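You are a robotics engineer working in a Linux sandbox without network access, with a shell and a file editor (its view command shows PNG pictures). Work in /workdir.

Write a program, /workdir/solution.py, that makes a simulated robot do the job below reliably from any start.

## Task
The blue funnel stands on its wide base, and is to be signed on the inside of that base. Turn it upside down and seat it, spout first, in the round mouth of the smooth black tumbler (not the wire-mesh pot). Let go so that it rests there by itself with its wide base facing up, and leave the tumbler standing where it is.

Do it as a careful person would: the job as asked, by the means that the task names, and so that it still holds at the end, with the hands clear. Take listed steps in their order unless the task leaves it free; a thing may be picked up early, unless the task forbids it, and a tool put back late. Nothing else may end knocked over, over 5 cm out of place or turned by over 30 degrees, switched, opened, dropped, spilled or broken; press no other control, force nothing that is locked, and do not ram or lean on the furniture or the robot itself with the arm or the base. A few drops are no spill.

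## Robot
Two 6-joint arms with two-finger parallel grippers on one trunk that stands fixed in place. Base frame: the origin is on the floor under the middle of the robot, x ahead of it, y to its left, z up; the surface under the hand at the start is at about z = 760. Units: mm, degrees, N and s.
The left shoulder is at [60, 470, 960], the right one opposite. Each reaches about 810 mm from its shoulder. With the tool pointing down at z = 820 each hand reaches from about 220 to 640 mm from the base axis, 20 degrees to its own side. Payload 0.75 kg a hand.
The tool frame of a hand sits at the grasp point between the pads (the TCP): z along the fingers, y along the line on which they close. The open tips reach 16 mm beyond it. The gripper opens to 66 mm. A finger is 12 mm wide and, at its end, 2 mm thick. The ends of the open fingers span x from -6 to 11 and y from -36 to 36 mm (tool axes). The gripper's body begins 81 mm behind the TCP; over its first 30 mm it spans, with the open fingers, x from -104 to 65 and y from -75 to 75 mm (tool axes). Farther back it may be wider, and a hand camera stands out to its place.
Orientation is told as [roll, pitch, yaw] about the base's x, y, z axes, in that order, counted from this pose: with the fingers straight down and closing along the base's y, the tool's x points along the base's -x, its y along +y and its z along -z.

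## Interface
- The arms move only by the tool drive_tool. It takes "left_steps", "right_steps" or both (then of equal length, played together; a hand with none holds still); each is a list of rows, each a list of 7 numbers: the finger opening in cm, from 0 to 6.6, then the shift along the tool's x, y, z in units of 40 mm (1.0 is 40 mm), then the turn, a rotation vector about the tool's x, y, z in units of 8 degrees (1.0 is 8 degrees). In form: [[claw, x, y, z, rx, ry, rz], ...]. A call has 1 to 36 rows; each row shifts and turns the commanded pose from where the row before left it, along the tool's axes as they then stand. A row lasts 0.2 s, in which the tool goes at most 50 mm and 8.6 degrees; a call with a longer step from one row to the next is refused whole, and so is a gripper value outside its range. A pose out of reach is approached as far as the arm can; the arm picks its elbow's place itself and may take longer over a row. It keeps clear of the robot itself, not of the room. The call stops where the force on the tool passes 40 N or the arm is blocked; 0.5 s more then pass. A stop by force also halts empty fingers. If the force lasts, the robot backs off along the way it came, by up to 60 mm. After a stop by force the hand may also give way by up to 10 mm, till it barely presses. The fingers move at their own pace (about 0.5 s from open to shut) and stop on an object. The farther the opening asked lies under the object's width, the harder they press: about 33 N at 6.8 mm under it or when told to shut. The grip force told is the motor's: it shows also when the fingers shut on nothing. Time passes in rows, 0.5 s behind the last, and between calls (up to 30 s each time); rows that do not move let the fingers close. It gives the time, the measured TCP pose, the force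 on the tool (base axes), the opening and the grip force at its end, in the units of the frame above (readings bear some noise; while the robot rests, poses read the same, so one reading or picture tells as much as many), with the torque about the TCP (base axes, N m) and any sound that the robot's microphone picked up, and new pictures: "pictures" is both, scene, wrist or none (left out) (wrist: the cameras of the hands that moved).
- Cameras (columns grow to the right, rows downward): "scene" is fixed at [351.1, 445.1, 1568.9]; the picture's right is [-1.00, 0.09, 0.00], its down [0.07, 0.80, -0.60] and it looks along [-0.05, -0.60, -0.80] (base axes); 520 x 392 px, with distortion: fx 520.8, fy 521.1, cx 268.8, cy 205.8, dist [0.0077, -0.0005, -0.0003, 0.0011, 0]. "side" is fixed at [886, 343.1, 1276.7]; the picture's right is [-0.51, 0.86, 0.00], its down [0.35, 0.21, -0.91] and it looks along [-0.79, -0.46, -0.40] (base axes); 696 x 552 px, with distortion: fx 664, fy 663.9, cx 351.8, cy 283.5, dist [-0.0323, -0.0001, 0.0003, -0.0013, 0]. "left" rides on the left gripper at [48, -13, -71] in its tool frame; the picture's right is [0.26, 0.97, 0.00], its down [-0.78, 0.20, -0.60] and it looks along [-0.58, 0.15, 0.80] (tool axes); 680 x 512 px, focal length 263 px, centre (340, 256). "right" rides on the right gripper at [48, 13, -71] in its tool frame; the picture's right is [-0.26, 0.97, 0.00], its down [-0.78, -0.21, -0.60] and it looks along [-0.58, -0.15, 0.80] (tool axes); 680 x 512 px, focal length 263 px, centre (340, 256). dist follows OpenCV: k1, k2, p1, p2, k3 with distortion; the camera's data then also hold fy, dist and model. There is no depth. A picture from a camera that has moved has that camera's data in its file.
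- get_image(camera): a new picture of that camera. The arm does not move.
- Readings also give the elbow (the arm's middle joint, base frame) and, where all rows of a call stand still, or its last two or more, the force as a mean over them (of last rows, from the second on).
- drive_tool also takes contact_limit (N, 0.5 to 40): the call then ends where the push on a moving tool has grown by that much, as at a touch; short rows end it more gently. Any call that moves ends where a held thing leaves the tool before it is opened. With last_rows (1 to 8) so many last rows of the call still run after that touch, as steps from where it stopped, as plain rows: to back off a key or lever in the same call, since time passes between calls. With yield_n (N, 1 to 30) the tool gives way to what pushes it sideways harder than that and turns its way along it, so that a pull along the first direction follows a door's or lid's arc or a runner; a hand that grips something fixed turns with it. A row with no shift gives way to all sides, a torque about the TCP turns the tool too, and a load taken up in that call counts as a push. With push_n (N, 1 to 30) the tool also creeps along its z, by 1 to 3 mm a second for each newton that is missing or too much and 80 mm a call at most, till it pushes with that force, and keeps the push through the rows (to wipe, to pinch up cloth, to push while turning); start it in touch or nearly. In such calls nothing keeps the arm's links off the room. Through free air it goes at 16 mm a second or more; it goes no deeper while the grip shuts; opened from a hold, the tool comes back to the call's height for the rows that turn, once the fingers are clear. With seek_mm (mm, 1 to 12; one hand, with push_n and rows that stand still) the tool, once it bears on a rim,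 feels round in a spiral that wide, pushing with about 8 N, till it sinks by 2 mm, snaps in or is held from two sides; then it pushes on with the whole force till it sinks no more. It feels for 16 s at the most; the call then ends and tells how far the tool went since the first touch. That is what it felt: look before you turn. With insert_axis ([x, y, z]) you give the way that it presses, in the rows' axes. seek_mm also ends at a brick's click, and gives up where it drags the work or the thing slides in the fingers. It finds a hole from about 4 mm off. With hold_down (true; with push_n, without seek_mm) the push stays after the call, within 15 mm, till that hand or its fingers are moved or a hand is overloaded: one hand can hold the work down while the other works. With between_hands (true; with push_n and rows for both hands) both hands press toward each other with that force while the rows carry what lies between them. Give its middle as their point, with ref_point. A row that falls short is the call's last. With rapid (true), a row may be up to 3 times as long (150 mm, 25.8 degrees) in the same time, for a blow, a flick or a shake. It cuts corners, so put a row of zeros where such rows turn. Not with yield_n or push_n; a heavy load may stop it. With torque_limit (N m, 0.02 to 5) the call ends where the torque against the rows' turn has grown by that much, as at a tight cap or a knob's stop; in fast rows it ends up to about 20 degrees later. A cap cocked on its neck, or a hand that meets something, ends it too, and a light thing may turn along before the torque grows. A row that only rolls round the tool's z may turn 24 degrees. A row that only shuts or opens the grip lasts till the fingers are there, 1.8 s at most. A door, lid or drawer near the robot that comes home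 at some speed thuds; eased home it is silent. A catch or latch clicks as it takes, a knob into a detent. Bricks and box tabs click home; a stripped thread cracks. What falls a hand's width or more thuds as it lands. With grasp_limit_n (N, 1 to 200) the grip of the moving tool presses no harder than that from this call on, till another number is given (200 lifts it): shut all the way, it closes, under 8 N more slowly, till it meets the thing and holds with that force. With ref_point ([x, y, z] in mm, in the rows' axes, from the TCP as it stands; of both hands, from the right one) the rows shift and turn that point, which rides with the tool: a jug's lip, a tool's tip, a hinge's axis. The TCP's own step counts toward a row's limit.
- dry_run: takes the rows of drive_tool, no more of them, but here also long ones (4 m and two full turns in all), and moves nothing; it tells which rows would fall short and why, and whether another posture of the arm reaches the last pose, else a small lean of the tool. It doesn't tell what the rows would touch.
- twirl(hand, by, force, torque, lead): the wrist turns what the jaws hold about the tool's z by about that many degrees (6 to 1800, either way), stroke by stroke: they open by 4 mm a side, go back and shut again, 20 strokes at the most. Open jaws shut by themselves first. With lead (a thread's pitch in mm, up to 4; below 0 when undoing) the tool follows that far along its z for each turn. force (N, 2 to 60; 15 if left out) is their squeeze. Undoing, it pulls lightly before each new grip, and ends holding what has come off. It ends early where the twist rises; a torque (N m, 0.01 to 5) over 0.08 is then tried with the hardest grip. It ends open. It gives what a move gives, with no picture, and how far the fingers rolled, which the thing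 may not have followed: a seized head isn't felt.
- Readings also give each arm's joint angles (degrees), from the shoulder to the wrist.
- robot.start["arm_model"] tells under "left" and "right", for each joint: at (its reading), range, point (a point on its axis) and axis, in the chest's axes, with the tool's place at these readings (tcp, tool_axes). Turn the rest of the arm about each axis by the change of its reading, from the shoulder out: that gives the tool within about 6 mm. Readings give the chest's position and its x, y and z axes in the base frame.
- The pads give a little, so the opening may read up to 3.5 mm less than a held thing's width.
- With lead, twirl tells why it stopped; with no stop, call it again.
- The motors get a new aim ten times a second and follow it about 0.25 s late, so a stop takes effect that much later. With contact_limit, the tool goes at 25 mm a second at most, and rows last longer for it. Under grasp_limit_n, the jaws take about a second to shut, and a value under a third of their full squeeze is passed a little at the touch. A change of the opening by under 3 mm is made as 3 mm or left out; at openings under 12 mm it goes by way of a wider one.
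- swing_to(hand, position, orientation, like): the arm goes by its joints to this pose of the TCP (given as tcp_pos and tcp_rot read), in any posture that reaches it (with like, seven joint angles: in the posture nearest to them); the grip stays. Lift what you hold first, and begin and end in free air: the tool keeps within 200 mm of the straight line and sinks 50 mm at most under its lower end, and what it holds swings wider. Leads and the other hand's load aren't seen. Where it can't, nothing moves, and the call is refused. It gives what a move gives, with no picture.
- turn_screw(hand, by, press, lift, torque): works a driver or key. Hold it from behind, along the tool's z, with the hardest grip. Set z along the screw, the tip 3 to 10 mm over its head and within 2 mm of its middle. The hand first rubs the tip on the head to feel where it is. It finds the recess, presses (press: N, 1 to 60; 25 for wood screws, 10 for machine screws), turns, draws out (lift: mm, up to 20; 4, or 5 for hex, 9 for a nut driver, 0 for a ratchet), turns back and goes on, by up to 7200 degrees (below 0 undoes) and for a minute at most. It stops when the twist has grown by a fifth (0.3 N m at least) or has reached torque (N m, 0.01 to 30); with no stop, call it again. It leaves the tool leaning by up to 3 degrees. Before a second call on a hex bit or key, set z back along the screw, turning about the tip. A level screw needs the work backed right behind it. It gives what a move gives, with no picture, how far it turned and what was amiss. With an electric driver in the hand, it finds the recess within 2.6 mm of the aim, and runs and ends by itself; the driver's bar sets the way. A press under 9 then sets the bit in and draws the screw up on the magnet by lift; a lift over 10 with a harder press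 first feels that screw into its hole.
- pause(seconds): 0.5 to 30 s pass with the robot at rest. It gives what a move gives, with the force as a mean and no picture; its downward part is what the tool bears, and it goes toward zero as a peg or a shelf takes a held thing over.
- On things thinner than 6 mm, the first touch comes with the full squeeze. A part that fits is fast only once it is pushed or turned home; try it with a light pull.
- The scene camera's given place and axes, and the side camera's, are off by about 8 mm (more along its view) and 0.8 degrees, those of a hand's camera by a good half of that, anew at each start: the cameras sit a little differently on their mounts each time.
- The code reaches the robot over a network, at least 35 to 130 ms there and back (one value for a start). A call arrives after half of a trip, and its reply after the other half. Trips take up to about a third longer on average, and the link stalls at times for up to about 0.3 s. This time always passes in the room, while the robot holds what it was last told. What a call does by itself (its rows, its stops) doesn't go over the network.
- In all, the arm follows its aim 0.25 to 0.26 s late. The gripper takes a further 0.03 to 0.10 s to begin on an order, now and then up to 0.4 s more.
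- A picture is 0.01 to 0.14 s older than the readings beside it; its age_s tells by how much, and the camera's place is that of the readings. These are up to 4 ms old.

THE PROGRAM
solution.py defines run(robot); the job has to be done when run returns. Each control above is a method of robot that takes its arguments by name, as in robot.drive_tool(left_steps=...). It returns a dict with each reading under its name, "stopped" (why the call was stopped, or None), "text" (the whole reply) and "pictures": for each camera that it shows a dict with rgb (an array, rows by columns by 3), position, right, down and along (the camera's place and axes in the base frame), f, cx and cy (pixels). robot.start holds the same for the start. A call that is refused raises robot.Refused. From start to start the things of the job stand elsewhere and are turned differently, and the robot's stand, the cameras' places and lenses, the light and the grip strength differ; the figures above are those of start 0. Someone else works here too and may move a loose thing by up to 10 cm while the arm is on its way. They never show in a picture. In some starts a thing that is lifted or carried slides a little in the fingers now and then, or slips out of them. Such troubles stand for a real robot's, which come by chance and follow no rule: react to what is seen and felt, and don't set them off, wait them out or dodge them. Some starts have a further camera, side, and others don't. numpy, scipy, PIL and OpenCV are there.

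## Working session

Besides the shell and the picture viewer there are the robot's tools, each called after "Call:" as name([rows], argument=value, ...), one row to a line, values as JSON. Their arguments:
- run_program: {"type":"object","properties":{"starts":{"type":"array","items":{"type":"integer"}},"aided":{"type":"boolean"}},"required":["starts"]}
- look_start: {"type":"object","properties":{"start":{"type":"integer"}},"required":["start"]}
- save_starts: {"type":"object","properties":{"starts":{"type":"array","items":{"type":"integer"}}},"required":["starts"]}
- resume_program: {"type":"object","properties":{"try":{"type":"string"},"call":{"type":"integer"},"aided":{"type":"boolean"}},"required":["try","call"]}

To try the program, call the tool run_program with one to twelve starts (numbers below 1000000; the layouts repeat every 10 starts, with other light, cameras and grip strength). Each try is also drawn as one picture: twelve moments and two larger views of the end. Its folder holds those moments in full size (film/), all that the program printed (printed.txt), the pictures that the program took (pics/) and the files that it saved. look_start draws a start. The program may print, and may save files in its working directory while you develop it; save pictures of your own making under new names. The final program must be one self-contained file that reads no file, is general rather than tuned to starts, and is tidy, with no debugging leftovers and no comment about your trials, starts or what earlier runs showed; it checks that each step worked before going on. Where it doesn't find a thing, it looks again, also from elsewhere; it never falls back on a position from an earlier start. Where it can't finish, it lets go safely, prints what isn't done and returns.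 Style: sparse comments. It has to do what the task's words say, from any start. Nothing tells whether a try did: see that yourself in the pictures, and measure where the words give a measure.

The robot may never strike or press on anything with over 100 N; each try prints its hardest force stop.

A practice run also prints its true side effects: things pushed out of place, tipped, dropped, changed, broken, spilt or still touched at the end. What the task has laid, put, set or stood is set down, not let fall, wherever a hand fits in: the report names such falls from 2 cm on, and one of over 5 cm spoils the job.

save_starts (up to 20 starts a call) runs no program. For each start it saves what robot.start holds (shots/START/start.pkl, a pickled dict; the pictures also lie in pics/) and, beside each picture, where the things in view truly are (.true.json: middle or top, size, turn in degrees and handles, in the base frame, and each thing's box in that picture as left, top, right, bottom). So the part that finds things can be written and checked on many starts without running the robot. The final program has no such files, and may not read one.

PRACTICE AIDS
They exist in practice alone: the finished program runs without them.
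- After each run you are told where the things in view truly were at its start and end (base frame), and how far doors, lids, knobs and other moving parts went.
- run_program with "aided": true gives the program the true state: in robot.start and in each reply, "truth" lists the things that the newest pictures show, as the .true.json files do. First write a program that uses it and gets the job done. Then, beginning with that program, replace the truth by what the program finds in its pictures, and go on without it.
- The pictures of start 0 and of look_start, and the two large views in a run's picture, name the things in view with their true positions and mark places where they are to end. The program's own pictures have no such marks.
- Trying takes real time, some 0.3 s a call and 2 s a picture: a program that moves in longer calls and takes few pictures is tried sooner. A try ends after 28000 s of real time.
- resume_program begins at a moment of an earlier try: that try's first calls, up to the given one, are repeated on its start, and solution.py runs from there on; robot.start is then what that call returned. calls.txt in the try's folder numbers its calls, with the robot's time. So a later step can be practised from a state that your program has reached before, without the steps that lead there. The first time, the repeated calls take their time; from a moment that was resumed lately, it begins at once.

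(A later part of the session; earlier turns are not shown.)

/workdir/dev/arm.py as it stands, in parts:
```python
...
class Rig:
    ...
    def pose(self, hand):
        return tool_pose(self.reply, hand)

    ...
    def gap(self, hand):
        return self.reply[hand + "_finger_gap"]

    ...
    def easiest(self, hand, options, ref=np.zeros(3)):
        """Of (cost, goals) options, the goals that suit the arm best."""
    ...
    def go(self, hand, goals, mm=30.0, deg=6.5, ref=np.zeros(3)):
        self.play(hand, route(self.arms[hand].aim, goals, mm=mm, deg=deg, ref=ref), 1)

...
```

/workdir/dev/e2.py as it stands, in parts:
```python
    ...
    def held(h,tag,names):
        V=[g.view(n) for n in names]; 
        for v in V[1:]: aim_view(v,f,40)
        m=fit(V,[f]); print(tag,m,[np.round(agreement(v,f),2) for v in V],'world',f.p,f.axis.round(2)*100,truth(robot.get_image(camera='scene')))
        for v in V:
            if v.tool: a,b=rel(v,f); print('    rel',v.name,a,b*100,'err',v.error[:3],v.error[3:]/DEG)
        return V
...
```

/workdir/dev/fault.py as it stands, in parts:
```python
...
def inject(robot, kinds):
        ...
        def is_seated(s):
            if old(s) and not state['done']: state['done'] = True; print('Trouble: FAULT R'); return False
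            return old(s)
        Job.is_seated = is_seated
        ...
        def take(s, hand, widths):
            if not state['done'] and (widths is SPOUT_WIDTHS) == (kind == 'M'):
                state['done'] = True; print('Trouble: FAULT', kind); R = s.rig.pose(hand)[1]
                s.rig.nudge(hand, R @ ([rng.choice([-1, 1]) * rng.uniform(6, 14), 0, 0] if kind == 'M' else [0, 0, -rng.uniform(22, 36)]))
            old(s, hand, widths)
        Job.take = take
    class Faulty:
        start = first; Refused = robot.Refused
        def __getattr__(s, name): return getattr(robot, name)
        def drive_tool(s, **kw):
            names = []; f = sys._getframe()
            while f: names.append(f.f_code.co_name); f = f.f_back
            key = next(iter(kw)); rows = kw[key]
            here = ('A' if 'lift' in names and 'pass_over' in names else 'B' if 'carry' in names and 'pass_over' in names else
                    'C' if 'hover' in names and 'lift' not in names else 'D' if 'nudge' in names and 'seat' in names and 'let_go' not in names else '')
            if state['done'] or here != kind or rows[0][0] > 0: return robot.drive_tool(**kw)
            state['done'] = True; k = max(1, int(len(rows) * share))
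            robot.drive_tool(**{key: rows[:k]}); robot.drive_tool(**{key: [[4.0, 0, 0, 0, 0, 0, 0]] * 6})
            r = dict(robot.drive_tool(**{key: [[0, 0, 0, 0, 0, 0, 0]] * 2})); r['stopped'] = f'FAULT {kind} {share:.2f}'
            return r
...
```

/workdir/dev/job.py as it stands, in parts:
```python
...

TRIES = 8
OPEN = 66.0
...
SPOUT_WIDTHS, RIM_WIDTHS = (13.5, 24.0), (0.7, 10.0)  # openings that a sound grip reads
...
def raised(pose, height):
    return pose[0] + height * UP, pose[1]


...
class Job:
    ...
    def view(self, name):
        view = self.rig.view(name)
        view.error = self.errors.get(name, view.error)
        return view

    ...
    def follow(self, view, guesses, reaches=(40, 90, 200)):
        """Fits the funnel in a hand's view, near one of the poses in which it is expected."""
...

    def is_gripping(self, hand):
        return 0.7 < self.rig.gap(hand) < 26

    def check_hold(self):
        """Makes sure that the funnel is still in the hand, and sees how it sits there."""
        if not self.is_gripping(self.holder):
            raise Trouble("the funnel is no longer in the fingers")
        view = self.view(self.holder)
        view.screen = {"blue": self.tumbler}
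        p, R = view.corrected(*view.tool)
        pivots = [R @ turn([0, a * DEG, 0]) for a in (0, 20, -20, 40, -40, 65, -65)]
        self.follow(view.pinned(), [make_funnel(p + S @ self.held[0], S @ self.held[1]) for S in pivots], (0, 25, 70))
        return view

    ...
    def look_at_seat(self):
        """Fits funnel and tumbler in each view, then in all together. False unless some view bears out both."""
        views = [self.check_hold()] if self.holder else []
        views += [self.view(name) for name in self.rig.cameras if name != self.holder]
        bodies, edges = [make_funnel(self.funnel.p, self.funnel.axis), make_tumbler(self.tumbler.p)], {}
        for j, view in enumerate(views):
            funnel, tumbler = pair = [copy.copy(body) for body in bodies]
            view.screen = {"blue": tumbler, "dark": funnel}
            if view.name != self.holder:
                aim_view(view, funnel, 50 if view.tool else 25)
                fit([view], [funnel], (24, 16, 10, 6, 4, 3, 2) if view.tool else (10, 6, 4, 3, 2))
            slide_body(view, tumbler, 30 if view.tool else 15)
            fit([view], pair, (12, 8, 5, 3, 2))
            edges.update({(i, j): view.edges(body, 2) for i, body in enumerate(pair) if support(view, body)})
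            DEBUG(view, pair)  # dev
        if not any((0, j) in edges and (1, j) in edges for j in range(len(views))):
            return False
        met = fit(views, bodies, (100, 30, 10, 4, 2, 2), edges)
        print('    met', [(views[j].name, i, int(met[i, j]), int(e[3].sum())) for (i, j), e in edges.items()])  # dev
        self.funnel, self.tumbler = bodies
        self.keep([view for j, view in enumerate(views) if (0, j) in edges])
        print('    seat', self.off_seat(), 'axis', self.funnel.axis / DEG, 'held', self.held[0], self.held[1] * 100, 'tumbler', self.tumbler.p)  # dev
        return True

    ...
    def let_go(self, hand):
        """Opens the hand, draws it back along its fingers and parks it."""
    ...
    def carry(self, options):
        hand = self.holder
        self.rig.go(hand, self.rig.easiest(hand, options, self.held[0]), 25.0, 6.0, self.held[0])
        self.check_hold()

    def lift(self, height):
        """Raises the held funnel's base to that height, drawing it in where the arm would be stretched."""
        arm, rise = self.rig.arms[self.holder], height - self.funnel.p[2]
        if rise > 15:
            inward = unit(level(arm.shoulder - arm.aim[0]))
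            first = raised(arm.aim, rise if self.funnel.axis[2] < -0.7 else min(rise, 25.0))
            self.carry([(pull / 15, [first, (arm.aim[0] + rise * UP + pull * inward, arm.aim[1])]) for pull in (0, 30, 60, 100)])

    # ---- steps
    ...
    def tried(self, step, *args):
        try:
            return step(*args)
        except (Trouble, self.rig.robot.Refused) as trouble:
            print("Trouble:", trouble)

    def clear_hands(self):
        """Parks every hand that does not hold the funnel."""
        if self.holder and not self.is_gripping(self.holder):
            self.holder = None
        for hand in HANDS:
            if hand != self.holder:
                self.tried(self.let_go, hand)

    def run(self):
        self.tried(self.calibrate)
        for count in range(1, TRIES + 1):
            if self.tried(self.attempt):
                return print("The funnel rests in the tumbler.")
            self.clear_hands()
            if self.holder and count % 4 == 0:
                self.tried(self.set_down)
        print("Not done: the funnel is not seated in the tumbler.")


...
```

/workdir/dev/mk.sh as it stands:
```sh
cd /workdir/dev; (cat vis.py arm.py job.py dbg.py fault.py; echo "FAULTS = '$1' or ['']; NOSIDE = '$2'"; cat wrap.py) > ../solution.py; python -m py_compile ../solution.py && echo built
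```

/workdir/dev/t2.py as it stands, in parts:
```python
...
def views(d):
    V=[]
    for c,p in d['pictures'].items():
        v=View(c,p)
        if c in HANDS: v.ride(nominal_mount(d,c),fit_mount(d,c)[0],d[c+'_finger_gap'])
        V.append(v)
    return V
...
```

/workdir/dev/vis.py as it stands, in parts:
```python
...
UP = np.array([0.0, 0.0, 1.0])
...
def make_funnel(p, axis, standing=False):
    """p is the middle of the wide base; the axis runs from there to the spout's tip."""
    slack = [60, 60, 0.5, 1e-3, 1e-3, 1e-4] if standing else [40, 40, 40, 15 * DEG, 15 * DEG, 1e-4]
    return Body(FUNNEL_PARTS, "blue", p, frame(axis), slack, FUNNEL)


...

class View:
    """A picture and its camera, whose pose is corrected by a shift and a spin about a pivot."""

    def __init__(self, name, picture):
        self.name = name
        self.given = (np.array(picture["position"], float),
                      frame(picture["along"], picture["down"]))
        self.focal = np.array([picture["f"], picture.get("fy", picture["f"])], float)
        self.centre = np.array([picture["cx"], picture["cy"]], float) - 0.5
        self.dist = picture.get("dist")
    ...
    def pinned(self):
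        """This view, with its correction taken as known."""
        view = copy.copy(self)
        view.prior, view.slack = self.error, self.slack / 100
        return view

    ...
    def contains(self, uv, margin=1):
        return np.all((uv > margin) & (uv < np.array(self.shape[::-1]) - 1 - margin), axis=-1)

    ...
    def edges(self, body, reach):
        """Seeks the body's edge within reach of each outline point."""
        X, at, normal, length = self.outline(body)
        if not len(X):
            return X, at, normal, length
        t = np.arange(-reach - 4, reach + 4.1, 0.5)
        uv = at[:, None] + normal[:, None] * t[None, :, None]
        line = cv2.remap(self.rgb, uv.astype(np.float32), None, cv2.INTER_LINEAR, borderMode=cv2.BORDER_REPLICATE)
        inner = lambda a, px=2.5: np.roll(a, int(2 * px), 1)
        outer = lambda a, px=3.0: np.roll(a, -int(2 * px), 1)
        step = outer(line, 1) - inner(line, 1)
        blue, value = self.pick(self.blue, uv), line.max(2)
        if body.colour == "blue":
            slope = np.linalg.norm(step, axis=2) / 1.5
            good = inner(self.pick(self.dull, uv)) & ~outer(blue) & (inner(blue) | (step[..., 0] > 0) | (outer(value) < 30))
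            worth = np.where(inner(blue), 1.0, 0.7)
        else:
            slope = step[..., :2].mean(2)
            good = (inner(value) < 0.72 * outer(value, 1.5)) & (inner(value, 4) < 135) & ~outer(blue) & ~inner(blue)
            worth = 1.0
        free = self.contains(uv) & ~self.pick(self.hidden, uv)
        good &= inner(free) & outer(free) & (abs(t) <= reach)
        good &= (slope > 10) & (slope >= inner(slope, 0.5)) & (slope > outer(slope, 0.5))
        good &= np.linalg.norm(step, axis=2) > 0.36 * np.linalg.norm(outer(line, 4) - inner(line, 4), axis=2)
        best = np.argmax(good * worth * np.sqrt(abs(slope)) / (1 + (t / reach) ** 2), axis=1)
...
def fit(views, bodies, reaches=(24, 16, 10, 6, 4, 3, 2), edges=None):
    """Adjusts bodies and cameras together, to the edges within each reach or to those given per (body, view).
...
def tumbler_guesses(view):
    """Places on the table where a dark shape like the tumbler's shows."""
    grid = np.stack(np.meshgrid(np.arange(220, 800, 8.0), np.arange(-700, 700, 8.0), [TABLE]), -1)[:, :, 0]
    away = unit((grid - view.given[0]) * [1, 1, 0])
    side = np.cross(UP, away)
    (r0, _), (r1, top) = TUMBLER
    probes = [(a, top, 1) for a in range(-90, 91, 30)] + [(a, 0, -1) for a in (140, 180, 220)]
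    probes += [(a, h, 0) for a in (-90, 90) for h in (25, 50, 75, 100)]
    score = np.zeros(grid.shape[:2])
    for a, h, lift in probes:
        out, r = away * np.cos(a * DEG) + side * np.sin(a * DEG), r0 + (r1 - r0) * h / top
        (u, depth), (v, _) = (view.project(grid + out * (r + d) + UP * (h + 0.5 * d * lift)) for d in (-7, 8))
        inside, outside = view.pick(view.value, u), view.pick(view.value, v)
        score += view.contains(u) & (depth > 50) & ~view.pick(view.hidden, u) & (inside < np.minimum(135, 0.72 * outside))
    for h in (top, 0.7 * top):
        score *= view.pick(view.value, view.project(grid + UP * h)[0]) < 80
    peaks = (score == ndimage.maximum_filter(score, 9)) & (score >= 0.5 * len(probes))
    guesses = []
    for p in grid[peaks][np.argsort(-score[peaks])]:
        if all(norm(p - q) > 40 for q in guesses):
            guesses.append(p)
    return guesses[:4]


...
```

Call:
run_program(starts=[7000,7011,7022,7033,7044,7055,7066,7077,7088,7099])

```text
start 7000: the program ran to its end; ended at 102 s after 86 calls; force stops 0; side effects: none; picture: runs/016_start7000/film.png
truly, at the start (base frame, mm): funnel middle [421.0, 122.0, 822.0], turned -78.0 degrees; black tumbler middle [430.0, -50.0, 823.0], turned 90.0 degrees
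truly, at the end (base frame, mm): funnel middle [422.0, -50.0, 863.0], turned -174.0 degrees; black tumbler middle [430.0, -50.0, 823.0], turned 90.0 degrees; stapler arm middle [585.0, -278.0, 801.0], turned to -0.0 degrees (shut 0.0, open 9.0); spare slat middle [555.0, 270.0, 762.0], turned 91.0 degrees; stapler middle [585.0, -280.0, 776.0], turned 98.0 degrees; glue nozzle cap middle [675.0, -430.0, 896.0], turned -110.0 degrees; scrap board middle [615.0, 270.0, 766.0], turned 88.0 degrees; binder clip handle middle [662.0, -189.0, 779.0], turned to -0.0 degrees (shut 0.0, open 42.0); binder clip middle [664.0, -188.0, 767.0], turned 110.0 degrees; bamboo skewer middle [674.0, 260.0, 761.0], turned 90.0 degrees; white glue bottle middle [675.0, -430.0, 823.0], turned -110.0 degrees; binder clip handle middle [705.0, -218.0, 779.0], turned to -0.0 degrees (shut 0.0, open 42.0); bamboo skewer middle [689.0, 241.0, 761.0], turned 89.0 degrees; eraser middle [690.0, -330.0, 766.0], turned 120.0 degrees
truly, parts that move: stapler arm turns from 0 (shut) to 9 (open) degrees: -0 at the start, -0 to -0 on the way, -0 at the end; binder clip handle turns from 0 (shut) to 42 (open) degrees: -0 at the start, -0 to -0 on the way, -0 at the end; binder clip handle turns from 0 (shut) to 42 (open) degrees: -0 at the start, -0 to -0 on the way, -0 at the end; binder clip handle turns from 0 (shut) to 42 (open) degrees: -0 at the start, -0 to -0 on the way, -0 at the end; left glasses arm turns from 0 (shut) to 72 (open) degrees: 0 at the start, 0 to 0 on the way, 0 at the end
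#10 leftTrouble: the funnel has moved
Trouble: FAULT N
The funnel rests in the tumbler.

start 7011: the program ran to its end; ended at 99 s after 88 calls; force stops 0; side effects: none; picture: runs/016_start7011/film.png
truly, at the start (base frame, mm): funnel middle [471.0, 205.0, 822.0], turned -75.0 degrees; black tumbler middle [480.0, -100.0, 823.0], turned 90.0 degrees
truly, at the end (base frame, mm): funnel middle [472.0, -102.0, 863.0], turned -165.0 degrees; black tumbler middle [480.0, -100.0, 823.0], turned 90.0 degrees; stapler arm middle [635.0, -329.0, 801.0], turned to -0.0 degrees (shut 0.0, open 9.0); spare slat middle [605.0, 220.0, 762.0], turned 91.0 degrees; stapler middle [635.0, -330.0, 776.0], turned 98.0 degrees; scrap board middle [665.0, 220.0, 766.0], turned 88.0 degrees
truly, parts that move: stapler arm turns from 0 (shut) to 9 (open) degrees: -0 at the start, -0 to -0 on the way, -0 at the end; binder clip handle turns from 0 (shut) to 42 (open) degrees: -0 at the start, -0 to -0 on the way, -0 at the end; binder clip handle turns from 0 (shut) to 42 (open) degrees: -0 at the start, -0 to -0 on the way, -0 at the end; binder clip handle turns from 0 (shut) to 42 (open) degrees: -0 at the start, -0 to -0 on the way, -0 at the end; left glasses arm turns from 0 (shut) to 72 (open) degrees: 0 at the start, 0 to 0 on the way, 0 at the end
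#10 leftTrouble: the funnel has moved
Trouble: FAULT M
The funnel rests in the tumbler.

start 7022: the program ran to its end; ended at 91 s after 83 calls; force stops 0; side effects: none; picture: runs/016_start7022/film.png
truly, at the start (base frame, mm): funnel middle [473.0, 220.0, 822.0], turned 114.0 degrees; black tumbler middle [480.0, -50.0, 823.0], turned 90.0 degrees; spare slat middle [605.0, 270.0, 762.0], turned 91.0 degrees
truly, at the end (base frame, mm): funnel middle [489.0, -47.0, 863.0], turned 17.0 degrees; black tumbler middle [480.0, -50.0, 823.0], turned 90.0 degrees; stapler arm middle [635.0, -279.0, 801.0], turned to -0.0 degrees (shut 0.0, open 9.0); spare slat middle [605.0, 270.0, 762.0], turned 91.0 degrees; stapler middle [635.0, -280.0, 776.0], turned 98.0 degrees; pencil middle [440.0, 510.0, 764.0], turned 110.0 degrees; glue nozzle cap middle [725.0, -430.0, 896.0], turned -110.0 degrees; scrap board middle [665.0, 270.0, 766.0], turned 88.0 degrees; marker pen middle [511.0, 545.0, 769.0], turned -76.0 degrees; binder clip handle middle [712.0, -189.0, 779.0], turned to -0.0 degrees (shut 0.0, open 42.0)
truly, parts that move: stapler arm turns from 0 (shut) to 9 (open) degrees: -0 at the start, -0 to -0 on the way, -0 at the end; binder clip handle turns from 0 (shut) to 42 (open) degrees: -0 at the start, -0 to -0 on the way, -0 at the end; binder clip handle turns from 0 (shut) to 42 (open) degrees: -0 at the start, -0 to -0 on the way, -0 at the end; binder clip handle turns from 0 (shut) to 42 (open) degrees: -0 at the start, -0 to -0 on the way, -0 at the end; left glasses arm turns from 0 (shut) to 72 (open) degrees: 0 at the start, 0 to 0 on the way, 0 at the end
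Trouble: FAULT R
The funnel rests in the tumbler.

start 7033: the program ran to its end; ended at 114 s after 93 calls; force stops 0; side effects: none; picture: runs/016_start7033/film.png
truly, at the start (base frame, mm): funnel middle [402.0, 79.0, 822.0], turned 13.0 degrees; black tumbler middle [480.0, -100.0, 823.0], turned 90.0 degrees
truly, at the end (base frame, mm): funnel middle [475.0, -91.0, 863.0], turned 111.0 degrees; black tumbler middle [480.0, -100.0, 823.0], turned 90.0 degrees; pencil middle [440.0, 460.0, 764.0], turned 110.0 degrees; stapler arm middle [635.0, -328.0, 801.0], turned to -0.0 degrees (shut 0.0, open 9.0); spare slat middle [605.0, 220.0, 762.0], turned 91.0 degrees; marker pen middle [511.0, 495.0, 769.0], turned -76.0 degrees; stapler middle [635.0, -330.0, 776.0], turned 98.0 degrees; scrap board middle [665.0, 220.0, 766.0], turned 88.0 degrees
truly, parts that move: stapler arm turns from 0 (shut) to 9 (open) degrees: -0 at the start, -0 to -0 on the way, -0 at the end; binder clip handle turns from 0 (shut) to 42 (open) degrees: -0 at the start, -0 to -0 on the way, -0 at the end; binder clip handle turns from 0 (shut) to 42 (open) degrees: -0 at the start, -0 to -0 on the way, -0 at the end; binder clip handle turns from 0 (shut) to 42 (open) degrees: -0 at the start, -0 to -0 on the way, -0 at the end; left glasses arm turns from 0 (shut) to 72 (open) degrees: 0 at the start, 0 to 0 on the way, 0 at the end
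Trouble: FAULT M
Trouble: the left hand missed its grip
The funnel rests in the tumbler.

start 7044: the program ran to its end; ended at 93 s after 83 calls; force stops 0; side effects: none; picture: runs/016_start7044/film.png
truly, at the start (base frame, mm): funnel middle [366.0, 77.0, 822.0], turned -165.0 degrees; black tumbler middle [430.0, -250.0, 823.0], turned 90.0 degrees; spare slat middle [555.0, 70.0, 762.0], turned 91.0 degrees; pencil middle [390.0, 310.0, 764.0], turned 110.0 degrees
truly, at the end (base frame, mm): funnel middle [430.0, -262.0, 864.0], turned -86.0 degrees; black tumbler middle [430.0, -250.0, 823.0], turned 90.0 degrees; pencil middle [390.0, 310.0, 764.0], turned 110.0 degrees; marker pen middle [461.0, 345.0, 769.0], turned -76.0 degrees; marker cap middle [449.0, 394.0, 769.0], turned -76.0 degrees; sanding block middle [580.0, 330.0, 775.0], turned 105.0 degrees; spare slat middle [555.0, 70.0, 762.0], turned 91.0 degrees; stapler arm middle [585.0, -478.0, 801.0], turned to -0.0 degrees (shut 0.0, open 9.0); scrap board middle [615.0, 70.0, 766.0], turned 88.0 degrees; stapler middle [585.0, -480.0, 776.0], turned 98.0 degrees; binder clip handle middle [662.0, -389.0, 779.0], turned to -0.0 degrees (shut 0.0, open 42.0); binder clip middle [664.0, -388.0, 767.0], turned 110.0 degrees
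truly, parts that move: stapler arm turns from 0 (shut) to 9 (open) degrees: -0 at the start, -0 to -0 on the way, -0 at the end; binder clip handle turns from 0 (shut) to 42 (open) degrees: -0 at the start, -0 to -0 on the way, -0 at the end; binder clip handle turns from 0 (shut) to 42 (open) degrees: -0 at the start, -0 to -0 on the way, -0 at the end; binder clip handle turns from 0 (shut) to 42 (open) degrees: -0 at the start, -0 to -0 on the way, -0 at the end
Trouble: FAULT R
The funnel rests in the tumbler.

start 7055: the program ran to its end; ended at 98 s after 87 calls; force stops 0; side effects: none; picture: runs/016_start7055/film.png
truly, at the start (base frame, mm): funnel middle [520.0, 189.0, 822.0], turned 71.0 degrees; black tumbler middle [530.0, -50.0, 823.0], turned 90.0 degrees
truly, at the end (base frame, mm): funnel middle [535.0, -42.0, 863.0], turned 68.0 degrees; black tumbler middle [530.0, -50.0, 823.0], turned 90.0 degrees; stapler arm middle [685.0, -279.0, 801.0], turned to -0.0 degrees (shut 0.0, open 9.0); pencil middle [490.0, 510.0, 764.0], turned 110.0 degrees; spare slat middle [655.0, 270.0, 762.0], turned 91.0 degrees; stapler middle [685.0, -280.0, 776.0], turned 98.0 degrees
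truly, parts that move: stapler arm turns from 0 (shut) to 9 (open) degrees: -0 at the start, -0 to -0 on the way, -0 at the end; binder clip handle turns from 0 (shut) to 42 (open) degrees: -0 at the start, -0 to -0 on the way, -0 at the end; left glasses arm turns from 0 (shut) to 72 (open) degrees: 0 at the start, 0 to 0 on the way, 0 at the end
Trouble: FAULT R
The funnel rests in the tumbler.

start 7066: the program ran to its end; ended at 128 s after 107 calls; force stops 0; side effects: none; picture: runs/016_start7066/film.png
truly, at the start (base frame, mm): funnel middle [329.0, 170.0, 822.0], turned -122.0 degrees; black tumbler middle [430.0, 0.0, 823.0], turned 90.0 degrees; spare slat middle [555.0, 320.0, 762.0], turned 91.0 degrees; scrap board middle [615.0, 320.0, 766.0], turned 88.0 degrees; stapler arm middle [585.0, -229.0, 801.0], turned to -0.0 degrees (shut 0.0, open 9.0); pencil middle [390.0, 560.0, 764.0], turned 110.0 degrees
truly, at the end (base frame, mm): funnel middle [419.0, 0.0, 863.0], turned 178.0 degrees; black tumbler middle [430.0, 0.0, 823.0], turned 90.0 degrees; stapler arm middle [585.0, -229.0, 801.0], turned to -0.0 degrees (shut 0.0, open 9.0); spare slat middle [555.0, 320.0, 762.0], turned 91.0 degrees; glue nozzle cap middle [675.0, -380.0, 896.0], turned -110.0 degrees; stapler middle [585.0, -230.0, 776.0], turned 98.0 degrees; scrap board middle [615.0, 320.0, 766.0], turned 88.0 degrees; white glue bottle middle [675.0, -380.0, 823.0], turned -110.0 degrees; bone folder middle [555.0, -465.0, 763.0], turned 96.0 degrees; binder clip handle middle [662.0, -139.0, 779.0], turned to -0.0 degrees (shut 0.0, open 42.0); pencil middle [390.0, 560.0, 764.0], turned 110.0 degrees; bamboo skewer middle [674.0, 309.0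, 761.0], turned 90.0 degrees; binder clip middle [664.0, -139.0, 767.0], turned 110.0 degrees; eraser middle [690.0, -280.0, 766.0], turned 120.0 degrees; bamboo skewer middle [689.0, 291.0, 761.0], turned 89.0 degrees; glue stick middle [635.0, -500.0, 804.0], turned -70.0 degrees
truly, parts that move: stapler arm turns from 0 (shut) to 9 (open) degrees: -0 at the start, -0 to -0 on the way, -0 at the end; binder clip handle turns from 0 (shut) to 42 (open) degrees: -0 at the start, -0 to -0 on the way, -0 at the end; binder clip handle turns from 0 (shut) to 42 (open) degrees: -0 at the start, -0 to -0 on the way, -0 at the end; binder clip handle turns from 0 (shut) to 42 (open) degrees: -0 at the start, -0 to -0 on the way, -0 at the end; left glasses arm turns from 0 (shut) to 72 (open) degrees: 0 at the start, 0 to 0 on the way, 0 at the end
#18 leftTrouble: FAULT S
#22 leftTrouble: FAULT S
#24 leftTrouble: FAULT S
#26 leftTrouble: FAULT S
The funnel rests in the tumbler.

start 7077: the program ran to its end; ended at 88 s after 79 calls; force stops 0; side effects: none; picture: runs/016_start7077/film.png
truly, at the start (base frame, mm): funnel middle [456.0, 152.0, 822.0], turned 104.0 degrees; black tumbler middle [430.0, -50.0, 823.0], turned 90.0 degrees; spare slat middle [555.0, 270.0, 762.0], turned 91.0 degrees; scrap board middle [615.0, 270.0, 766.0], turned 88.0 degrees
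truly, at the end (base frame, mm): funnel middle [441.0, -41.0, 864.0], turned 38.0 degrees; black tumbler middle [430.0, -50.0, 823.0], turned 90.0 degrees; stapler arm middle [585.0, -278.0, 801.0], turned to -0.0 degrees (shut 0.0, open 9.0); spare slat middle [555.0, 270.0, 762.0], turned 91.0 degrees; stapler middle [585.0, -280.0, 776.0], turned 98.0 degrees; glue nozzle cap middle [675.0, -430.0, 896.0], turned -110.0 degrees; scrap board middle [615.0, 270.0, 766.0], turned 88.0 degrees; pencil middle [390.0, 510.0, 764.0], turned 110.0 degrees; binder clip handle middle [662.0, -189.0, 779.0], turned to -0.0 degrees (shut 0.0, open 42.0); marker pen middle [461.0, 545.0, 769.0], turned -76.0 degrees; binder clip middle [664.0, -188.0, 767.0], turned 110.0 degrees; white glue bottle middle [675.0, -430.0, 823.0], turned -110.0 degrees; bamboo skewer middle [674.0, 260.0, 761.0], turned 90.0 degrees; binder clip handle middle [705.0, -218.0, 779.0], turned to -0.0 degrees (shut 0.0, open 42.0); eraser middle [690.0, -330.0, 766.0], turned 120.0 degrees; bamboo skewer middle [689.0, 241.0, 761.0], turned 89.0 degrees
truly, parts that move: stapler arm turns from 0 (shut) to 9 (open) degrees: -0 at the start, -0 to -0 on the way, -0 at the end; binder clip handle turns from 0 (shut) to 42 (open) degrees: -0 at the start, -0 to -0 on the way, -0 at the end; binder clip handle turns from 0 (shut) to 42 (open) degrees: -0 at the start, -0 to -0 on the way, -0 at the end; binder clip handle turns from 0 (shut) to 42 (open) degrees: -0 at the start, -0 to -0 on the way, -0 at the end; left glasses arm turns from 0 (shut) to 72 (open) degrees: 0 at the start, 0 to 0 on the way, 0 at the end
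Trouble: FAULT N
The funnel rests in the tumbler.

start 7088: the program ran to its end; ended at 93 s after 82 calls; force stops 0; side effects: none; picture: runs/016_start7088/film.png
truly, at the start (base frame, mm): funnel middle [505.0, 210.0, 822.0], turned -97.0 degrees; black tumbler middle [530.0, -50.0, 823.0], turned 90.0 degrees
truly, at the end (base frame, mm): funnel middle [518.0, -50.0, 864.0], turned -179.0 degrees; black tumbler middle [530.0, -50.0, 823.0], turned 90.0 degrees; stapler arm middle [685.0, -278.0, 801.0], turned to -0.0 degrees (shut 0.0, open 9.0); pencil middle [490.0, 510.0, 764.0], turned 110.0 degrees; spare slat middle [655.0, 270.0, 762.0], turned 91.0 degrees; stapler middle [685.0, -280.0, 776.0], turned 98.0 degrees
truly, parts that move: stapler arm turns from 0 (shut) to 9 (open) degrees: -0 at the start, -0 to -0 on the way, -0 at the end; binder clip handle turns from 0 (shut) to 42 (open) degrees: -0 at the start, -0 to -0 on the way, -0 at the end; left glasses arm turns from 0 (shut) to 72 (open) degrees: 0 at the start, 0 to 0 on the way, 0 at the end
Trouble: FAULT R
The funnel rests in the tumbler.

start 7099: the program ran to its end; ended at 122 s after 101 calls; force stops 0; side effects: none; picture: runs/016_start7099/film.png
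truly, at the start (base frame, mm): funnel middle [416.0, 91.0, 822.0], turned 85.0 degrees; black tumbler middle [530.0, -50.0, 823.0], turned 90.0 degrees
truly, at the end (base frame, mm): funnel middle [524.0, -42.0, 863.0], turned 118.0 degrees; black tumbler middle [530.0, -50.0, 823.0], turned 90.0 degrees; stapler arm middle [685.0, -278.0, 801.0], turned to -0.0 degrees (shut 0.0, open 9.0); spare slat middle [655.0, 270.0, 762.0], turned 91.0 degrees; stapler middle [685.0, -280.0, 776.0], turned 98.0 degrees
truly, parts that move: stapler arm turns from 0 (shut) to 9 (open) degrees: -0 at the start, -0 to -0 on the way, -0 at the end; binder clip handle turns from 0 (shut) to 42 (open) degrees: -0 at the start, -0 to -0 on the way, -0 at the end; binder clip handle turns from 0 (shut) to 42 (open) degrees: -0 at the start, -0 to -0 on the way, -0 at the end; binder clip handle turns from 0 (shut) to 42 (open) degrees: -0 at the start, -0 to -0 on the way, -0 at the end; left glasses arm turns from 0 (shut) to 72 (open) degrees: 0 at the start, 0 to 0 on the way, 0 at the end
#20 leftTrouble: FAULT S
#22 leftTrouble: FAULT S
#24 leftTrouble: FAULT S
#26 leftTrouble: FAULT S
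The funnel rests in the tumbler.
```

```bash
cd /workdir/dev; ls ../runs | tail -3; for s in 7000 7077; do grep -A9 "FAULT N" ../runs/016_start$s/full.txt | cut -c1-150; grep -m1 "  seat \[" ../runs/016_start$s/full.txt; done; grep -A4 "FAULT M" ../runs/016_start7011/full.txt | cut -c1-150; echo; sed -n '/#26 leftTrouble/,/found/p' ../runs/016_start7099/full.txt | cut -c1-170
```

```text
016_start7077
016_start7088
016_start7099
Trouble: FAULT N
  #42 t47.5 r n4 p[ 398.   84. 1028.] q[52. 30. 68. 39. 37. 41.] F[15. 19. -1.] gap 66.0/0.1  
  #43 t49.0 r n2 p[ 397.   84. 1034.] q[52. 30. 68. 39. 36. 41.] F[16. 19.  2.] gap 5.3/31.8  
  #44 right  #45 t51.5 l n2 p[418. 179. 991.] q[ 14.  23. 112.  96.  82. -34.] F[-4.  0.  1.] gap 66.0/0.1  
  #46 t53.3 l n6 p[425. 250. 988.] q[  3.  23. 114.  89.  89. -34.] F[10. -2. -3.] gap 66.0/0.0  
  #47 t57.1 l n16 p[ 379.  261. 1082.] q[33.  4. 81.  1. 94. 33.] F[-12.   9.  -9.] gap 66.0/0.1  
  #48 right  #49 t58.9 r n5 p[ 399.   82. 1090.] q[52. 30. 57. 31. 47. 52.] F[-2.  0. -8.] gap 4.0/31.7  
  #50 right  #51 t65.9 r n31 p[ 425. -102. 1031.] q[  39.   20.   72.   18.   72. -134.] F[18. 14.  5.] gap 4.0/32.1  
  #52 right  #53 t69.1 l n12 p[ 353.   97. 1060.] q[51. -1. 99.  2. 44. -4.] F[ 6. -8.  6.] gap 66.0/0.0  
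    reckon [  0.1  -0.8 105.8] axis [ -0.9  -0.8 -57.3]
    seat [ 12.8   2.8 112.5] axis [ -1.3   1.  -57.3] held [  6.8 -48.7  20.5] [ 2.9 42.4 90.5] tumbler [433.5 -52.2 760. ]
Trouble: FAULT N
  #30 t33.0 r n4 p[ 419.   77. 1050.] q[50. 31. 65. 41. 39. 40.] F[16. 19. -0.] gap 65.9/0.0  
  #31 t34.3 r n2 p[ 415.   78. 1056.] q[50. 30. 65. 41. 39. 40.] F[10. 15.  1.] gap 5.7/32.9  
  #32 right  #33 t36.4 l n2 p[419. 180. 991.] q[ 13.  28. 105.  90.  89. -57.] F[-7.  1. -0.] gap 65.9/0.1  
  #34 t38.2 l n6 p[436. 250. 990.] q[  4.  29. 104.  84.  96. -57.] F[-15.  -0.   4.] gap 65.9/0.0  
  #35 t42.3 l n18 p[ 379.  263. 1081.] q[33.  4. 81.  0. 95. 33.] F[-13.   9. -10.] gap 65.9/0.1  
  #36 right  #37 t43.9 r n4 p[ 418.   75. 1093.] q[50. 30. 58. 36. 45. 47.] F[-4. -3. -8.] gap 4.2/32.8  
  #38 right  #39 t51.0 r n31 p[ 402.  -98. 1032.] q[  42.   15.   78.   14.   67. -128.] F[15. 14.  4.] gap 4.2/33.0  
  #40 right  #41 t54.1 l n12 p[ 329.   96. 1058.] q[ 54.  -3. 102.   1.  44.  -2.] F[  8. -11.   6.] gap 65.9/0.0  
    reckon [  1.3   0.2 106.3] axis [ -2.5  -0.3 -57.2]
    seat [ -9.8   8.9 100.9] axis [  1.6  -4.  -57.1] held [  4.8 -48.8  20.6] [-2.1 41.6 90.9] tumbler [426.  -55.1 760. ]
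Trouble: FAULT M
  #29 t28.9 l n3 p[460. 257. 855.] q[28. 27. 93. -1. 59.  2.] F[-16.  10.  -1.] gap 65.9/0.0  
  #30 t30.2 l n2 p[461. 257. 855.] q[29. 27. 93. -2. 59.  2.] F[-11.   7.   2.] gap 16.7/24.7  
  #31 left  #32 t32.5 l n8 p[460. 257. 990.] q[29. 20. 76. -1. 84.  1.] F[ -1.   1. -10.] gap 16.7/24.9  
  #33 left  #34 t37.5 l n18 p[412. 134. 992.] q[ 21.  24. 113. 105.  77. -35.] F[ 3. -1.  6.] gap 16.5/25.2  

  #26 leftTrouble: FAULT S
  #27 t23.9 r n3 p[ 381. -260. 1073.] q[33.  6. 81.  0. 95. 33.] F[6. 5. 0.] gap 66.0/0.1  
  #28 t26.5 l n10 p[ 352.  150. 1143.] q[ 49.  20.  45.  -3. 115.  -0.] F[ 0.  2. -9.] gap 16.7/20.7  
  #29 left  #30 t33.3 l n30 p[412.  75. 869.] q[ 48.  40.  66.   0.  74. -60.] F[ 4. -4.  6.] gap 16.7/21.1  
  #31 t34.6 l n2 p[412.  75. 867.] q[ 48.  40.  66.   0.  73. -60.] F[ 6. -6.  5.] gap 66.0/0.1  
  #32 t40.0 l n24 p[ 384.  256. 1074.] q[33.  6. 80.  0. 95. 33.] F[13. -8.  3.] gap 66.0/0.0  
  #33 scene  #34 right  #35 left  #36 side    found [408.2  70.9 760. ] [-0.  0.  1.] tab [ 0.9  0.5 -0. ] tumbler [527.  -51.7 760. ]
```

```bash
cd /workdir/dev; python - <<'EOF'
s=open('fault.py').read()
s=s.replace("""            if old(s) and not state['done']: state['done'] = True; print('Trouble: FAULT R'); return False
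""","""            if old(s) and state.get('n', 0) < 2: state['n'] = state.get('n', 0) + 1; print('Trouble: FAULT R'); return False
""")
s=s.replace("-rng.uniform(22, 36)","-rng.uniform(42, 60)")
open('fault.py','w').write(s)
EOF
sh mk.sh RRN
```

```text
built
```

Call:
run_program(starts=[8000,8011,8024,8035,8046,8059])

```text
start 8000: the program ran to its end; ended at 106 s after 90 calls; force stops 0; side effects: none; picture: runs/017_start8000/film.png
truly, at the start (base frame, mm): funnel middle [421.0, 122.0, 822.0], turned -78.0 degrees; black tumbler middle [430.0, -50.0, 823.0], turned 90.0 degrees
truly, at the end (base frame, mm): funnel middle [421.0, -50.0, 863.0], turned -174.0 degrees; black tumbler middle [430.0, -50.0, 823.0], turned 90.0 degrees; stapler arm middle [585.0, -278.0, 801.0], turned to -0.0 degrees (shut 0.0, open 9.0); spare slat middle [555.0, 270.0, 762.0], turned 91.0 degrees; stapler middle [585.0, -280.0, 776.0], turned 98.0 degrees; scrap board middle [615.0, 270.0, 766.0], turned 88.0 degrees; glue nozzle cap middle [675.0, -430.0, 896.0], turned -110.0 degrees; pencil middle [390.0, 510.0, 764.0], turned 110.0 degrees; binder clip handle middle [662.0, -189.0, 779.0], turned to -0.0 degrees (shut 0.0, open 42.0); marker pen middle [461.0, 545.0, 769.0], turned -76.0 degrees; bamboo skewer middle [674.0, 260.0, 761.0], turned 90.0 degrees; white glue bottle middle [675.0, -430.0, 823.0], turned -110.0 degrees; bamboo skewer middle [689.0, 241.0, 761.0], turned 89.0 degrees; binder clip handle middle [705.0, -218.0, 779.0], turned to -0.0 degrees (shut 0.0, open 42.0)
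truly, parts that move: stapler arm turns from 0 (shut) to 9 (open) degrees: -0 at the start, -0 to -0 on the way, -0 at the end; binder clip handle turns from 0 (shut) to 42 (open) degrees: -0 at the start, -0 to -0 on the way, -0 at the end; binder clip handle turns from 0 (shut) to 42 (open) degrees: -0 at the start, -0 to -0 on the way, -0 at the end; binder clip handle turns from 0 (shut) to 42 (open) degrees: -0 at the start, -0 to -0 on the way, -0 at the end; left glasses arm turns from 0 (shut) to 72 (open) degrees: 0 at the start, 0 to 0 on the way, 0 at the end
Trouble: FAULT N
Trouble: the right hand missed its grip
The funnel rests in the tumbler.

start 8011: the program ran to its end; ended at 151 s after 137 calls; force stops 0; side effects: none; picture: runs/017_start8011/film.png
truly, at the start (base frame, mm): funnel middle [470.0, 206.0, 822.0], turned -75.0 degrees; black tumbler middle [480.0, -100.0, 823.0], turned 90.0 degrees
truly, at the end (base frame, mm): funnel middle [468.0, -101.0, 863.0], turned -172.0 degrees; black tumbler middle [479.0, -100.0, 823.0], turned 90.0 degrees; pencil middle [440.0, 460.0, 764.0], turned 110.0 degrees; stapler arm middle [635.0, -328.0, 801.0], turned to -0.0 degrees (shut 0.0, open 9.0); spare slat middle [605.0, 220.0, 762.0], turned 91.0 degrees; stapler middle [635.0, -330.0, 776.0], turned 98.0 degrees; marker pen middle [511.0, 495.0, 769.0], turned -76.0 degrees; scrap board middle [665.0, 220.0, 766.0], turned 88.0 degrees; marker cap middle [499.0, 544.0, 769.0], turned -76.0 degrees; binder clip handle middle [712.0, -239.0, 779.0], turned to -0.0 degrees (shut 0.0, open 42.0); glue nozzle cap middle [725.0, -480.0, 896.0], turned -110.0 degrees
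truly, parts that move: stapler arm turns from 0 (shut) to 9 (open) degrees: -0 at the start, -0 to -0 on the way, -0 at the end; binder clip handle turns from 0 (shut) to 42 (open) degrees: -0 at the start, -0 to -0 on the way, -0 at the end; binder clip handle turns from 0 (shut) to 42 (open) degrees: -0 at the start, -0 to -0 on the way, -0 at the end; binder clip handle turns from 0 (shut) to 42 (open) degrees: -0 at the start, -0 to -0 on the way, -0 at the end; left glasses arm turns from 0 (shut) to 72 (open) degrees: 0 at the start, 0 to 0 on the way, 0 at the end
Trouble: FAULT R
Trouble: FAULT R
The funnel rests in the tumbler.

start 8024: the program ran to its end; ended at 156 s after 135 calls; force stops 0; side effects: none; picture: runs/017_start8024/film.png
truly, at the start (base frame, mm): funnel middle [366.0, 76.0, 822.0], turned -165.0 degrees; black tumbler middle [430.0, -250.0, 823.0], turned 90.0 degrees; pencil middle [390.0, 310.0, 764.0], turned 110.0 degrees; spare slat middle [555.0, 70.0, 762.0], turned 91.0 degrees; marker pen middle [461.0, 345.0, 769.0], turned -76.0 degrees
truly, at the end (base frame, mm): funnel middle [433.0, -261.0, 863.0], turned -72.0 degrees; black tumbler middle [430.0, -251.0, 823.0], turned 89.0 degrees; pencil middle [390.0, 310.0, 764.0], turned 110.0 degrees; spare slat middle [555.0, 70.0, 762.0], turned 91.0 degrees; stapler arm middle [585.0, -479.0, 801.0], turned to -0.0 degrees (shut 0.0, open 9.0); scrap board middle [615.0, 70.0, 766.0], turned 88.0 degrees; stapler middle [585.0, -480.0, 776.0], turned 98.0 degrees; binder clip handle middle [662.0, -389.0, 779.0], turned to -0.0 degrees (shut 0.0, open 42.0)
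truly, parts that move: stapler arm turns from 0 (shut) to 9 (open) degrees: -0 at the start, -0 to -0 on the way, -0 at the end; binder clip handle turns from 0 (shut) to 42 (open) degrees: -0 at the start, -0 to -0 on the way, -0 at the end; binder clip handle turns from 0 (shut) to 42 (open) degrees: -0 at the start, -0 to -0 on the way, -0 at the end; binder clip handle turns from 0 (shut) to 42 (open) degrees: -0 at the start, -0 to -0 on the way, -0 at the end; left glasses arm turns from 0 (shut) to 72 (open) degrees: 0 at the start, 0 to 0 on the way, 0 at the end
Trouble: FAULT R
Trouble: FAULT R
The funnel rests in the tumbler.

start 8035: the program ran to its end; ended at 175 s after 147 calls; force stops 0; side effects: none; picture: runs/017_start8035/film.png
truly, at the start (base frame, mm): funnel middle [520.0, 189.0, 822.0], turned 71.0 degrees; black tumbler middle [530.0, -50.0, 823.0], turned 90.0 degrees; marker cap middle [549.0, 594.0, 769.0], turned -76.0 degrees; pencil middle [490.0, 510.0, 764.0], turned 110.0 degrees
truly, at the end (base frame, mm): funnel middle [535.0, -41.0, 863.0], turned 80.0 degrees; black tumbler middle [531.0, -51.0, 823.0], turned 90.0 degrees; stapler arm middle [685.0, -279.0, 801.0], turned to -0.0 degrees (shut 0.0, open 9.0); pencil middle [490.0, 510.0, 764.0], turned 110.0 degrees; spare slat middle [655.0, 270.0, 762.0], turned 91.0 degrees; stapler middle [685.0, -280.0, 776.0], turned 98.0 degrees
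truly, parts that move: stapler arm turns from 0 (shut) to 9 (open) degrees: -0 at the start, -0 to -0 on the way, -0 at the end; binder clip handle turns from 0 (shut) to 42 (open) degrees: -0 at the start, -0 to -0 on the way, -0 at the end; left glasses arm turns from 0 (shut) to 72 (open) degrees: 0 at the start, 0 to 0 on the way, 0 at the end; binder clip handle turns from 0 (shut) to 42 (open) degrees: -0 at the start, -0 to -0 on the way, -0 at the end; binder clip handle turns from 0 (shut) to 42 (open) degrees: -0 at the start, -0 to -0 on the way, -0 at the end
#10 leftTrouble: the funnel has moved
Trouble: FAULT R
Trouble: FAULT R
The funnel rests in the tumbler.

start 8046: the program ran to its end; ended at 150 s after 136 calls; force stops 0; side effects: none; picture: runs/017_start8046/film.png
truly, at the start (base frame, mm): funnel middle [329.0, 170.0, 822.0], turned -122.0 degrees; black tumbler middle [430.0, 0.0, 823.0], turned 90.0 degrees; stapler arm middle [585.0, -229.0, 801.0], turned to -0.0 degrees (shut 0.0, open 9.0)
truly, at the end (base frame, mm): funnel middle [418.0, -1.0, 864.0], turned -161.0 degrees; black tumbler middle [429.0, 0.0, 823.0], turned 90.0 degrees; stapler arm middle [585.0, -229.0, 801.0], turned to -0.0 degrees (shut 0.0, open 9.0); glue nozzle cap middle [675.0, -380.0, 896.0], turned -110.0 degrees; spare slat middle [555.0, 320.0, 762.0], turned 91.0 degrees; stapler middle [585.0, -230.0, 776.0], turned 98.0 degrees; scrap board middle [615.0, 320.0, 766.0], turned 88.0 degrees; white glue bottle middle [675.0, -380.0, 823.0], turned -110.0 degrees; glue stick cap middle [635.0, -500.0, 842.0], turned -70.0 degrees; bone folder middle [555.0, -465.0, 763.0], turned 96.0 degrees; binder clip handle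 middle [662.0, -139.0, 779.0], turned to -0.0 degrees (shut 0.0, open 42.0); pencil middle [390.0, 560.0, 764.0], turned 110.0 degrees; bamboo skewer middle [674.0, 309.0, 761.0], turned 90.0 degrees; eraser middle [690.0, -280.0, 766.0], turned 120.0 degrees; glue stick middle [635.0, -500.0, 804.0], turned -70.0 degrees; bamboo skewer middle [689.0, 291.0, 761.0], turned 89.0 degrees
truly, parts that move: stapler arm turns from 0 (shut) to 9 (open) degrees: -0 at the start, -0 to -0 on the way, -0 at the end; binder clip handle turns from 0 (shut) to 42 (open) degrees: -0 at the start, -0 to -0 on the way, -0 at the end; binder clip handle turns from 0 (shut) to 42 (open) degrees: -0 at the start, -0 to -0 on the way, -0 at the end; binder clip handle turns from 0 (shut) to 42 (open) degrees: -0 at the start, -0 to -0 on the way, -0 at the end; left glasses arm turns from 0 (shut) to 72 (open) degrees: 0 at the start, 0 to 0 on the way, 0 at the end
Trouble: FAULT R
Trouble: FAULT R
The funnel rests in the tumbler.

start 8059: the program ran to its end; ended at 158 s after 142 calls; force stops 0; side effects: none; picture: runs/017_start8059/film.png
truly, at the start (base frame, mm): funnel middle [416.0, 91.0, 822.0], turned 85.0 degrees; black tumbler middle [530.0, -50.0, 823.0], turned 90.0 degrees
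truly, at the end (base frame, mm): funnel middle [536.0, -39.0, 864.0], turned 71.0 degrees; black tumbler middle [530.0, -50.0, 823.0], turned 90.0 degrees; stapler arm middle [685.0, -279.0, 801.0], turned to -0.0 degrees (shut 0.0, open 9.0); pencil middle [490.0, 510.0, 764.0], turned 110.0 degrees; spare slat middle [655.0, 270.0, 762.0], turned 91.0 degrees; stapler middle [685.0, -280.0, 776.0], turned 98.0 degrees
truly, parts that move: stapler arm turns from 0 (shut) to 9 (open) degrees: -0 at the start, -0 to -0 on the way, -0 at the end; binder clip handle turns from 0 (shut) to 42 (open) degrees: -0 at the start, -0 to -0 on the way, -0 at the end; binder clip handle turns from 0 (shut) to 42 (open) degrees: -0 at the start, -0 to -0 on the way, -0 at the end; binder clip handle turns from 0 (shut) to 42 (open) degrees: -0 at the start, -0 to -0 on the way, -0 at the end; left glasses arm turns from 0 (shut) to 72 (open) degrees: 0 at the start, 0 to 0 on the way, 0 at the end
Trouble: FAULT R
Trouble: FAULT R
The funnel rests in the tumbler.
```

```bash
cd /workdir/dev; python - <<'EOF'
def sub(s,a,b):
    assert s.count(a)==1,(s.count(a),a); return s.replace(a,b)
s=open('job.py').read()
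s=sub(s,"TRIES = 8","TRIES = 12")
s=sub(s,"""        met = fit(views, bodies, (100, 30, 10, 4, 2, 2), edges)
        print('    met', [(views[j].name, i, int(met[i, j]), int(e[3].sum())) for (i, j), e in edges.items()])  # dev
""","""        fit(views, bodies, (100, 30, 10, 4, 2, 2), edges)
""")
s=sub(s,"""        hand = self.holder
        self.rig.go(hand, self.rig.easiest(hand, options, self.held[0]), 15.0, 6.0, self.held[0])
        self.let_go(hand)
""","""        goals = self.rig.easiest(self.holder, options, self.held[0])
        self.tried(self.rig.go, self.holder, goals, 15.0, 6.0, self.held[0])
        if self.rig.pose(self.holder)[0][2] < goals[-1][0][2] + 20:
            self.let_go(self.holder)
""")
s=sub(s,"except (Trouble, self.rig.robot.Refused) as trouble:","except (Trouble, self.rig.robot.Refused, ValueError, cv2.error) as trouble:")
s=sub(s,"""        for count in range(1, TRIES + 1):
            if self.tried(self.attempt):
                return print("The funnel rests in the tumbler.")
            self.clear_hands()
            if self.holder and count % 4 == 0:
                self.tried(self.set_down)
        print("Not done: the funnel is not seated in the tumbler.")
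""","""        failed_in_hand = 0
        for left in reversed(range(TRIES)):
            if self.tried(self.attempt):
                print("The funnel rests in the tumbler.")
                return
            self.clear_hands()
            if self.holder and (failed_in_hand >= 3 or left < 2):
                self.tried(self.set_down)
            failed_in_hand = failed_in_hand + 1 if self.holder else 0
        print("Not done: the funnel was not seen to rest in the tumbler.")
""")
s=s.replace("for left in reversed","for tries_left in reversed").replace("or left < 2","or tries_left < 2")
s=sub(s,"""            self.carry([(pull / 15, [first, (arm.aim[0] + rise * UP + pull * inward, arm.aim[1])]) for pull in (0, 30, 60, 100)])
""","""            p, R = raised(arm.aim, rise)
            self.carry([(pull / 15, [first, (p + pull * inward, R)]) for pull in (0, 30, 60, 100)])
""")
s=sub(s,"""        self.follow(view.pinned(), [make_funnel(p + S @ self.held[0], S @ self.held[1]) for S in pivots], (0, 25, 70))
""","""        guesses = [make_funnel(p + S @ self.held[0], S @ self.held[1]) for S in pivots]
        self.follow(view.pinned(), guesses, (0, 25, 70))
""")
s=sub(s,"""    def is_gripping(self, hand):
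        return 0.7 < self.rig.gap(hand) < 26

    def check_hold(self):
        \"\"\"Makes sure that the funnel is still in the hand, and sees how it sits there.\"\"\"
        if not self.is_gripping(self.holder):
""","""    def is_gripping(self):
        return RIM_WIDTHS[0] < self.rig.gap(self.holder) < SPOUT_WIDTHS[1]

    def check_hold(self):
        \"\"\"Makes sure that the funnel is still in the hand, and sees how it sits there.\"\"\"
        if not self.is_gripping():
""")
s=s.replace("self.is_gripping(self.holder)","self.is_gripping()")
open('job.py','w').write(s)

s=open('vis.py').read()
s=sub(s,"""            good = inner(self.pick(self.dull, uv)) & ~outer(blue) & (inner(blue) | (step[..., 0] > 0) | (outer(value) < 30))
""","""            good = inner(self.pick(self.dull, uv)) & ~outer(blue)
            good &= inner(blue) | (step[..., 0] > 0) | (outer(value) < 30)
""")
s=sub(s,"""        score += view.contains(u) & (depth > 50) & ~view.pick(view.hidden, u) & (inside < np.minimum(135, 0.72 * outside))
""","""        seen = view.contains(u) & (depth > 50) & ~view.pick(view.hidden, u)
        score += seen & (inside < np.minimum(135, 0.72 * outside))
""")
s=sub(s,"""        inner = lambda a, px=2.5: np.roll(a, int(2 * px), 1)
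        outer = lambda a, px=3.0: np.roll(a, -int(2 * px), 1)
""","")
s=sub(s,"""class View:
""","""def inner(samples, px=2.5):
    \"\"\"Of samples taken every half pixel across an outline, those that many pixels farther in.\"\"\"
    return np.roll(samples, int(2 * px), 1)


def outer(samples, px=3.0):
    return inner(samples, -px)


class View:
""")
open('vis.py','w').write(s)

s=open('fault.py').read()
s=sub(s,"""    class Faulty:
""","""    if kind == 'H':
        old_pick = Job.pick_by_spout; old_reach = Job.reach
        def pick(s):
            Job.reach = lambda s, hand, body: 0 if (hand == 'right') == (body is s.funnel) else 999
            try: old_pick(s)
            finally: Job.reach = old_reach
        Job.pick_by_spout = pick
    class Faulty:
""")
open('fault.py','w').write(s)
EOF
grep -v '# dev$' vis.py arm.py job.py -h | awk 'length>120{print length": "$0}'; sh mk.sh H
```

```text
built
```

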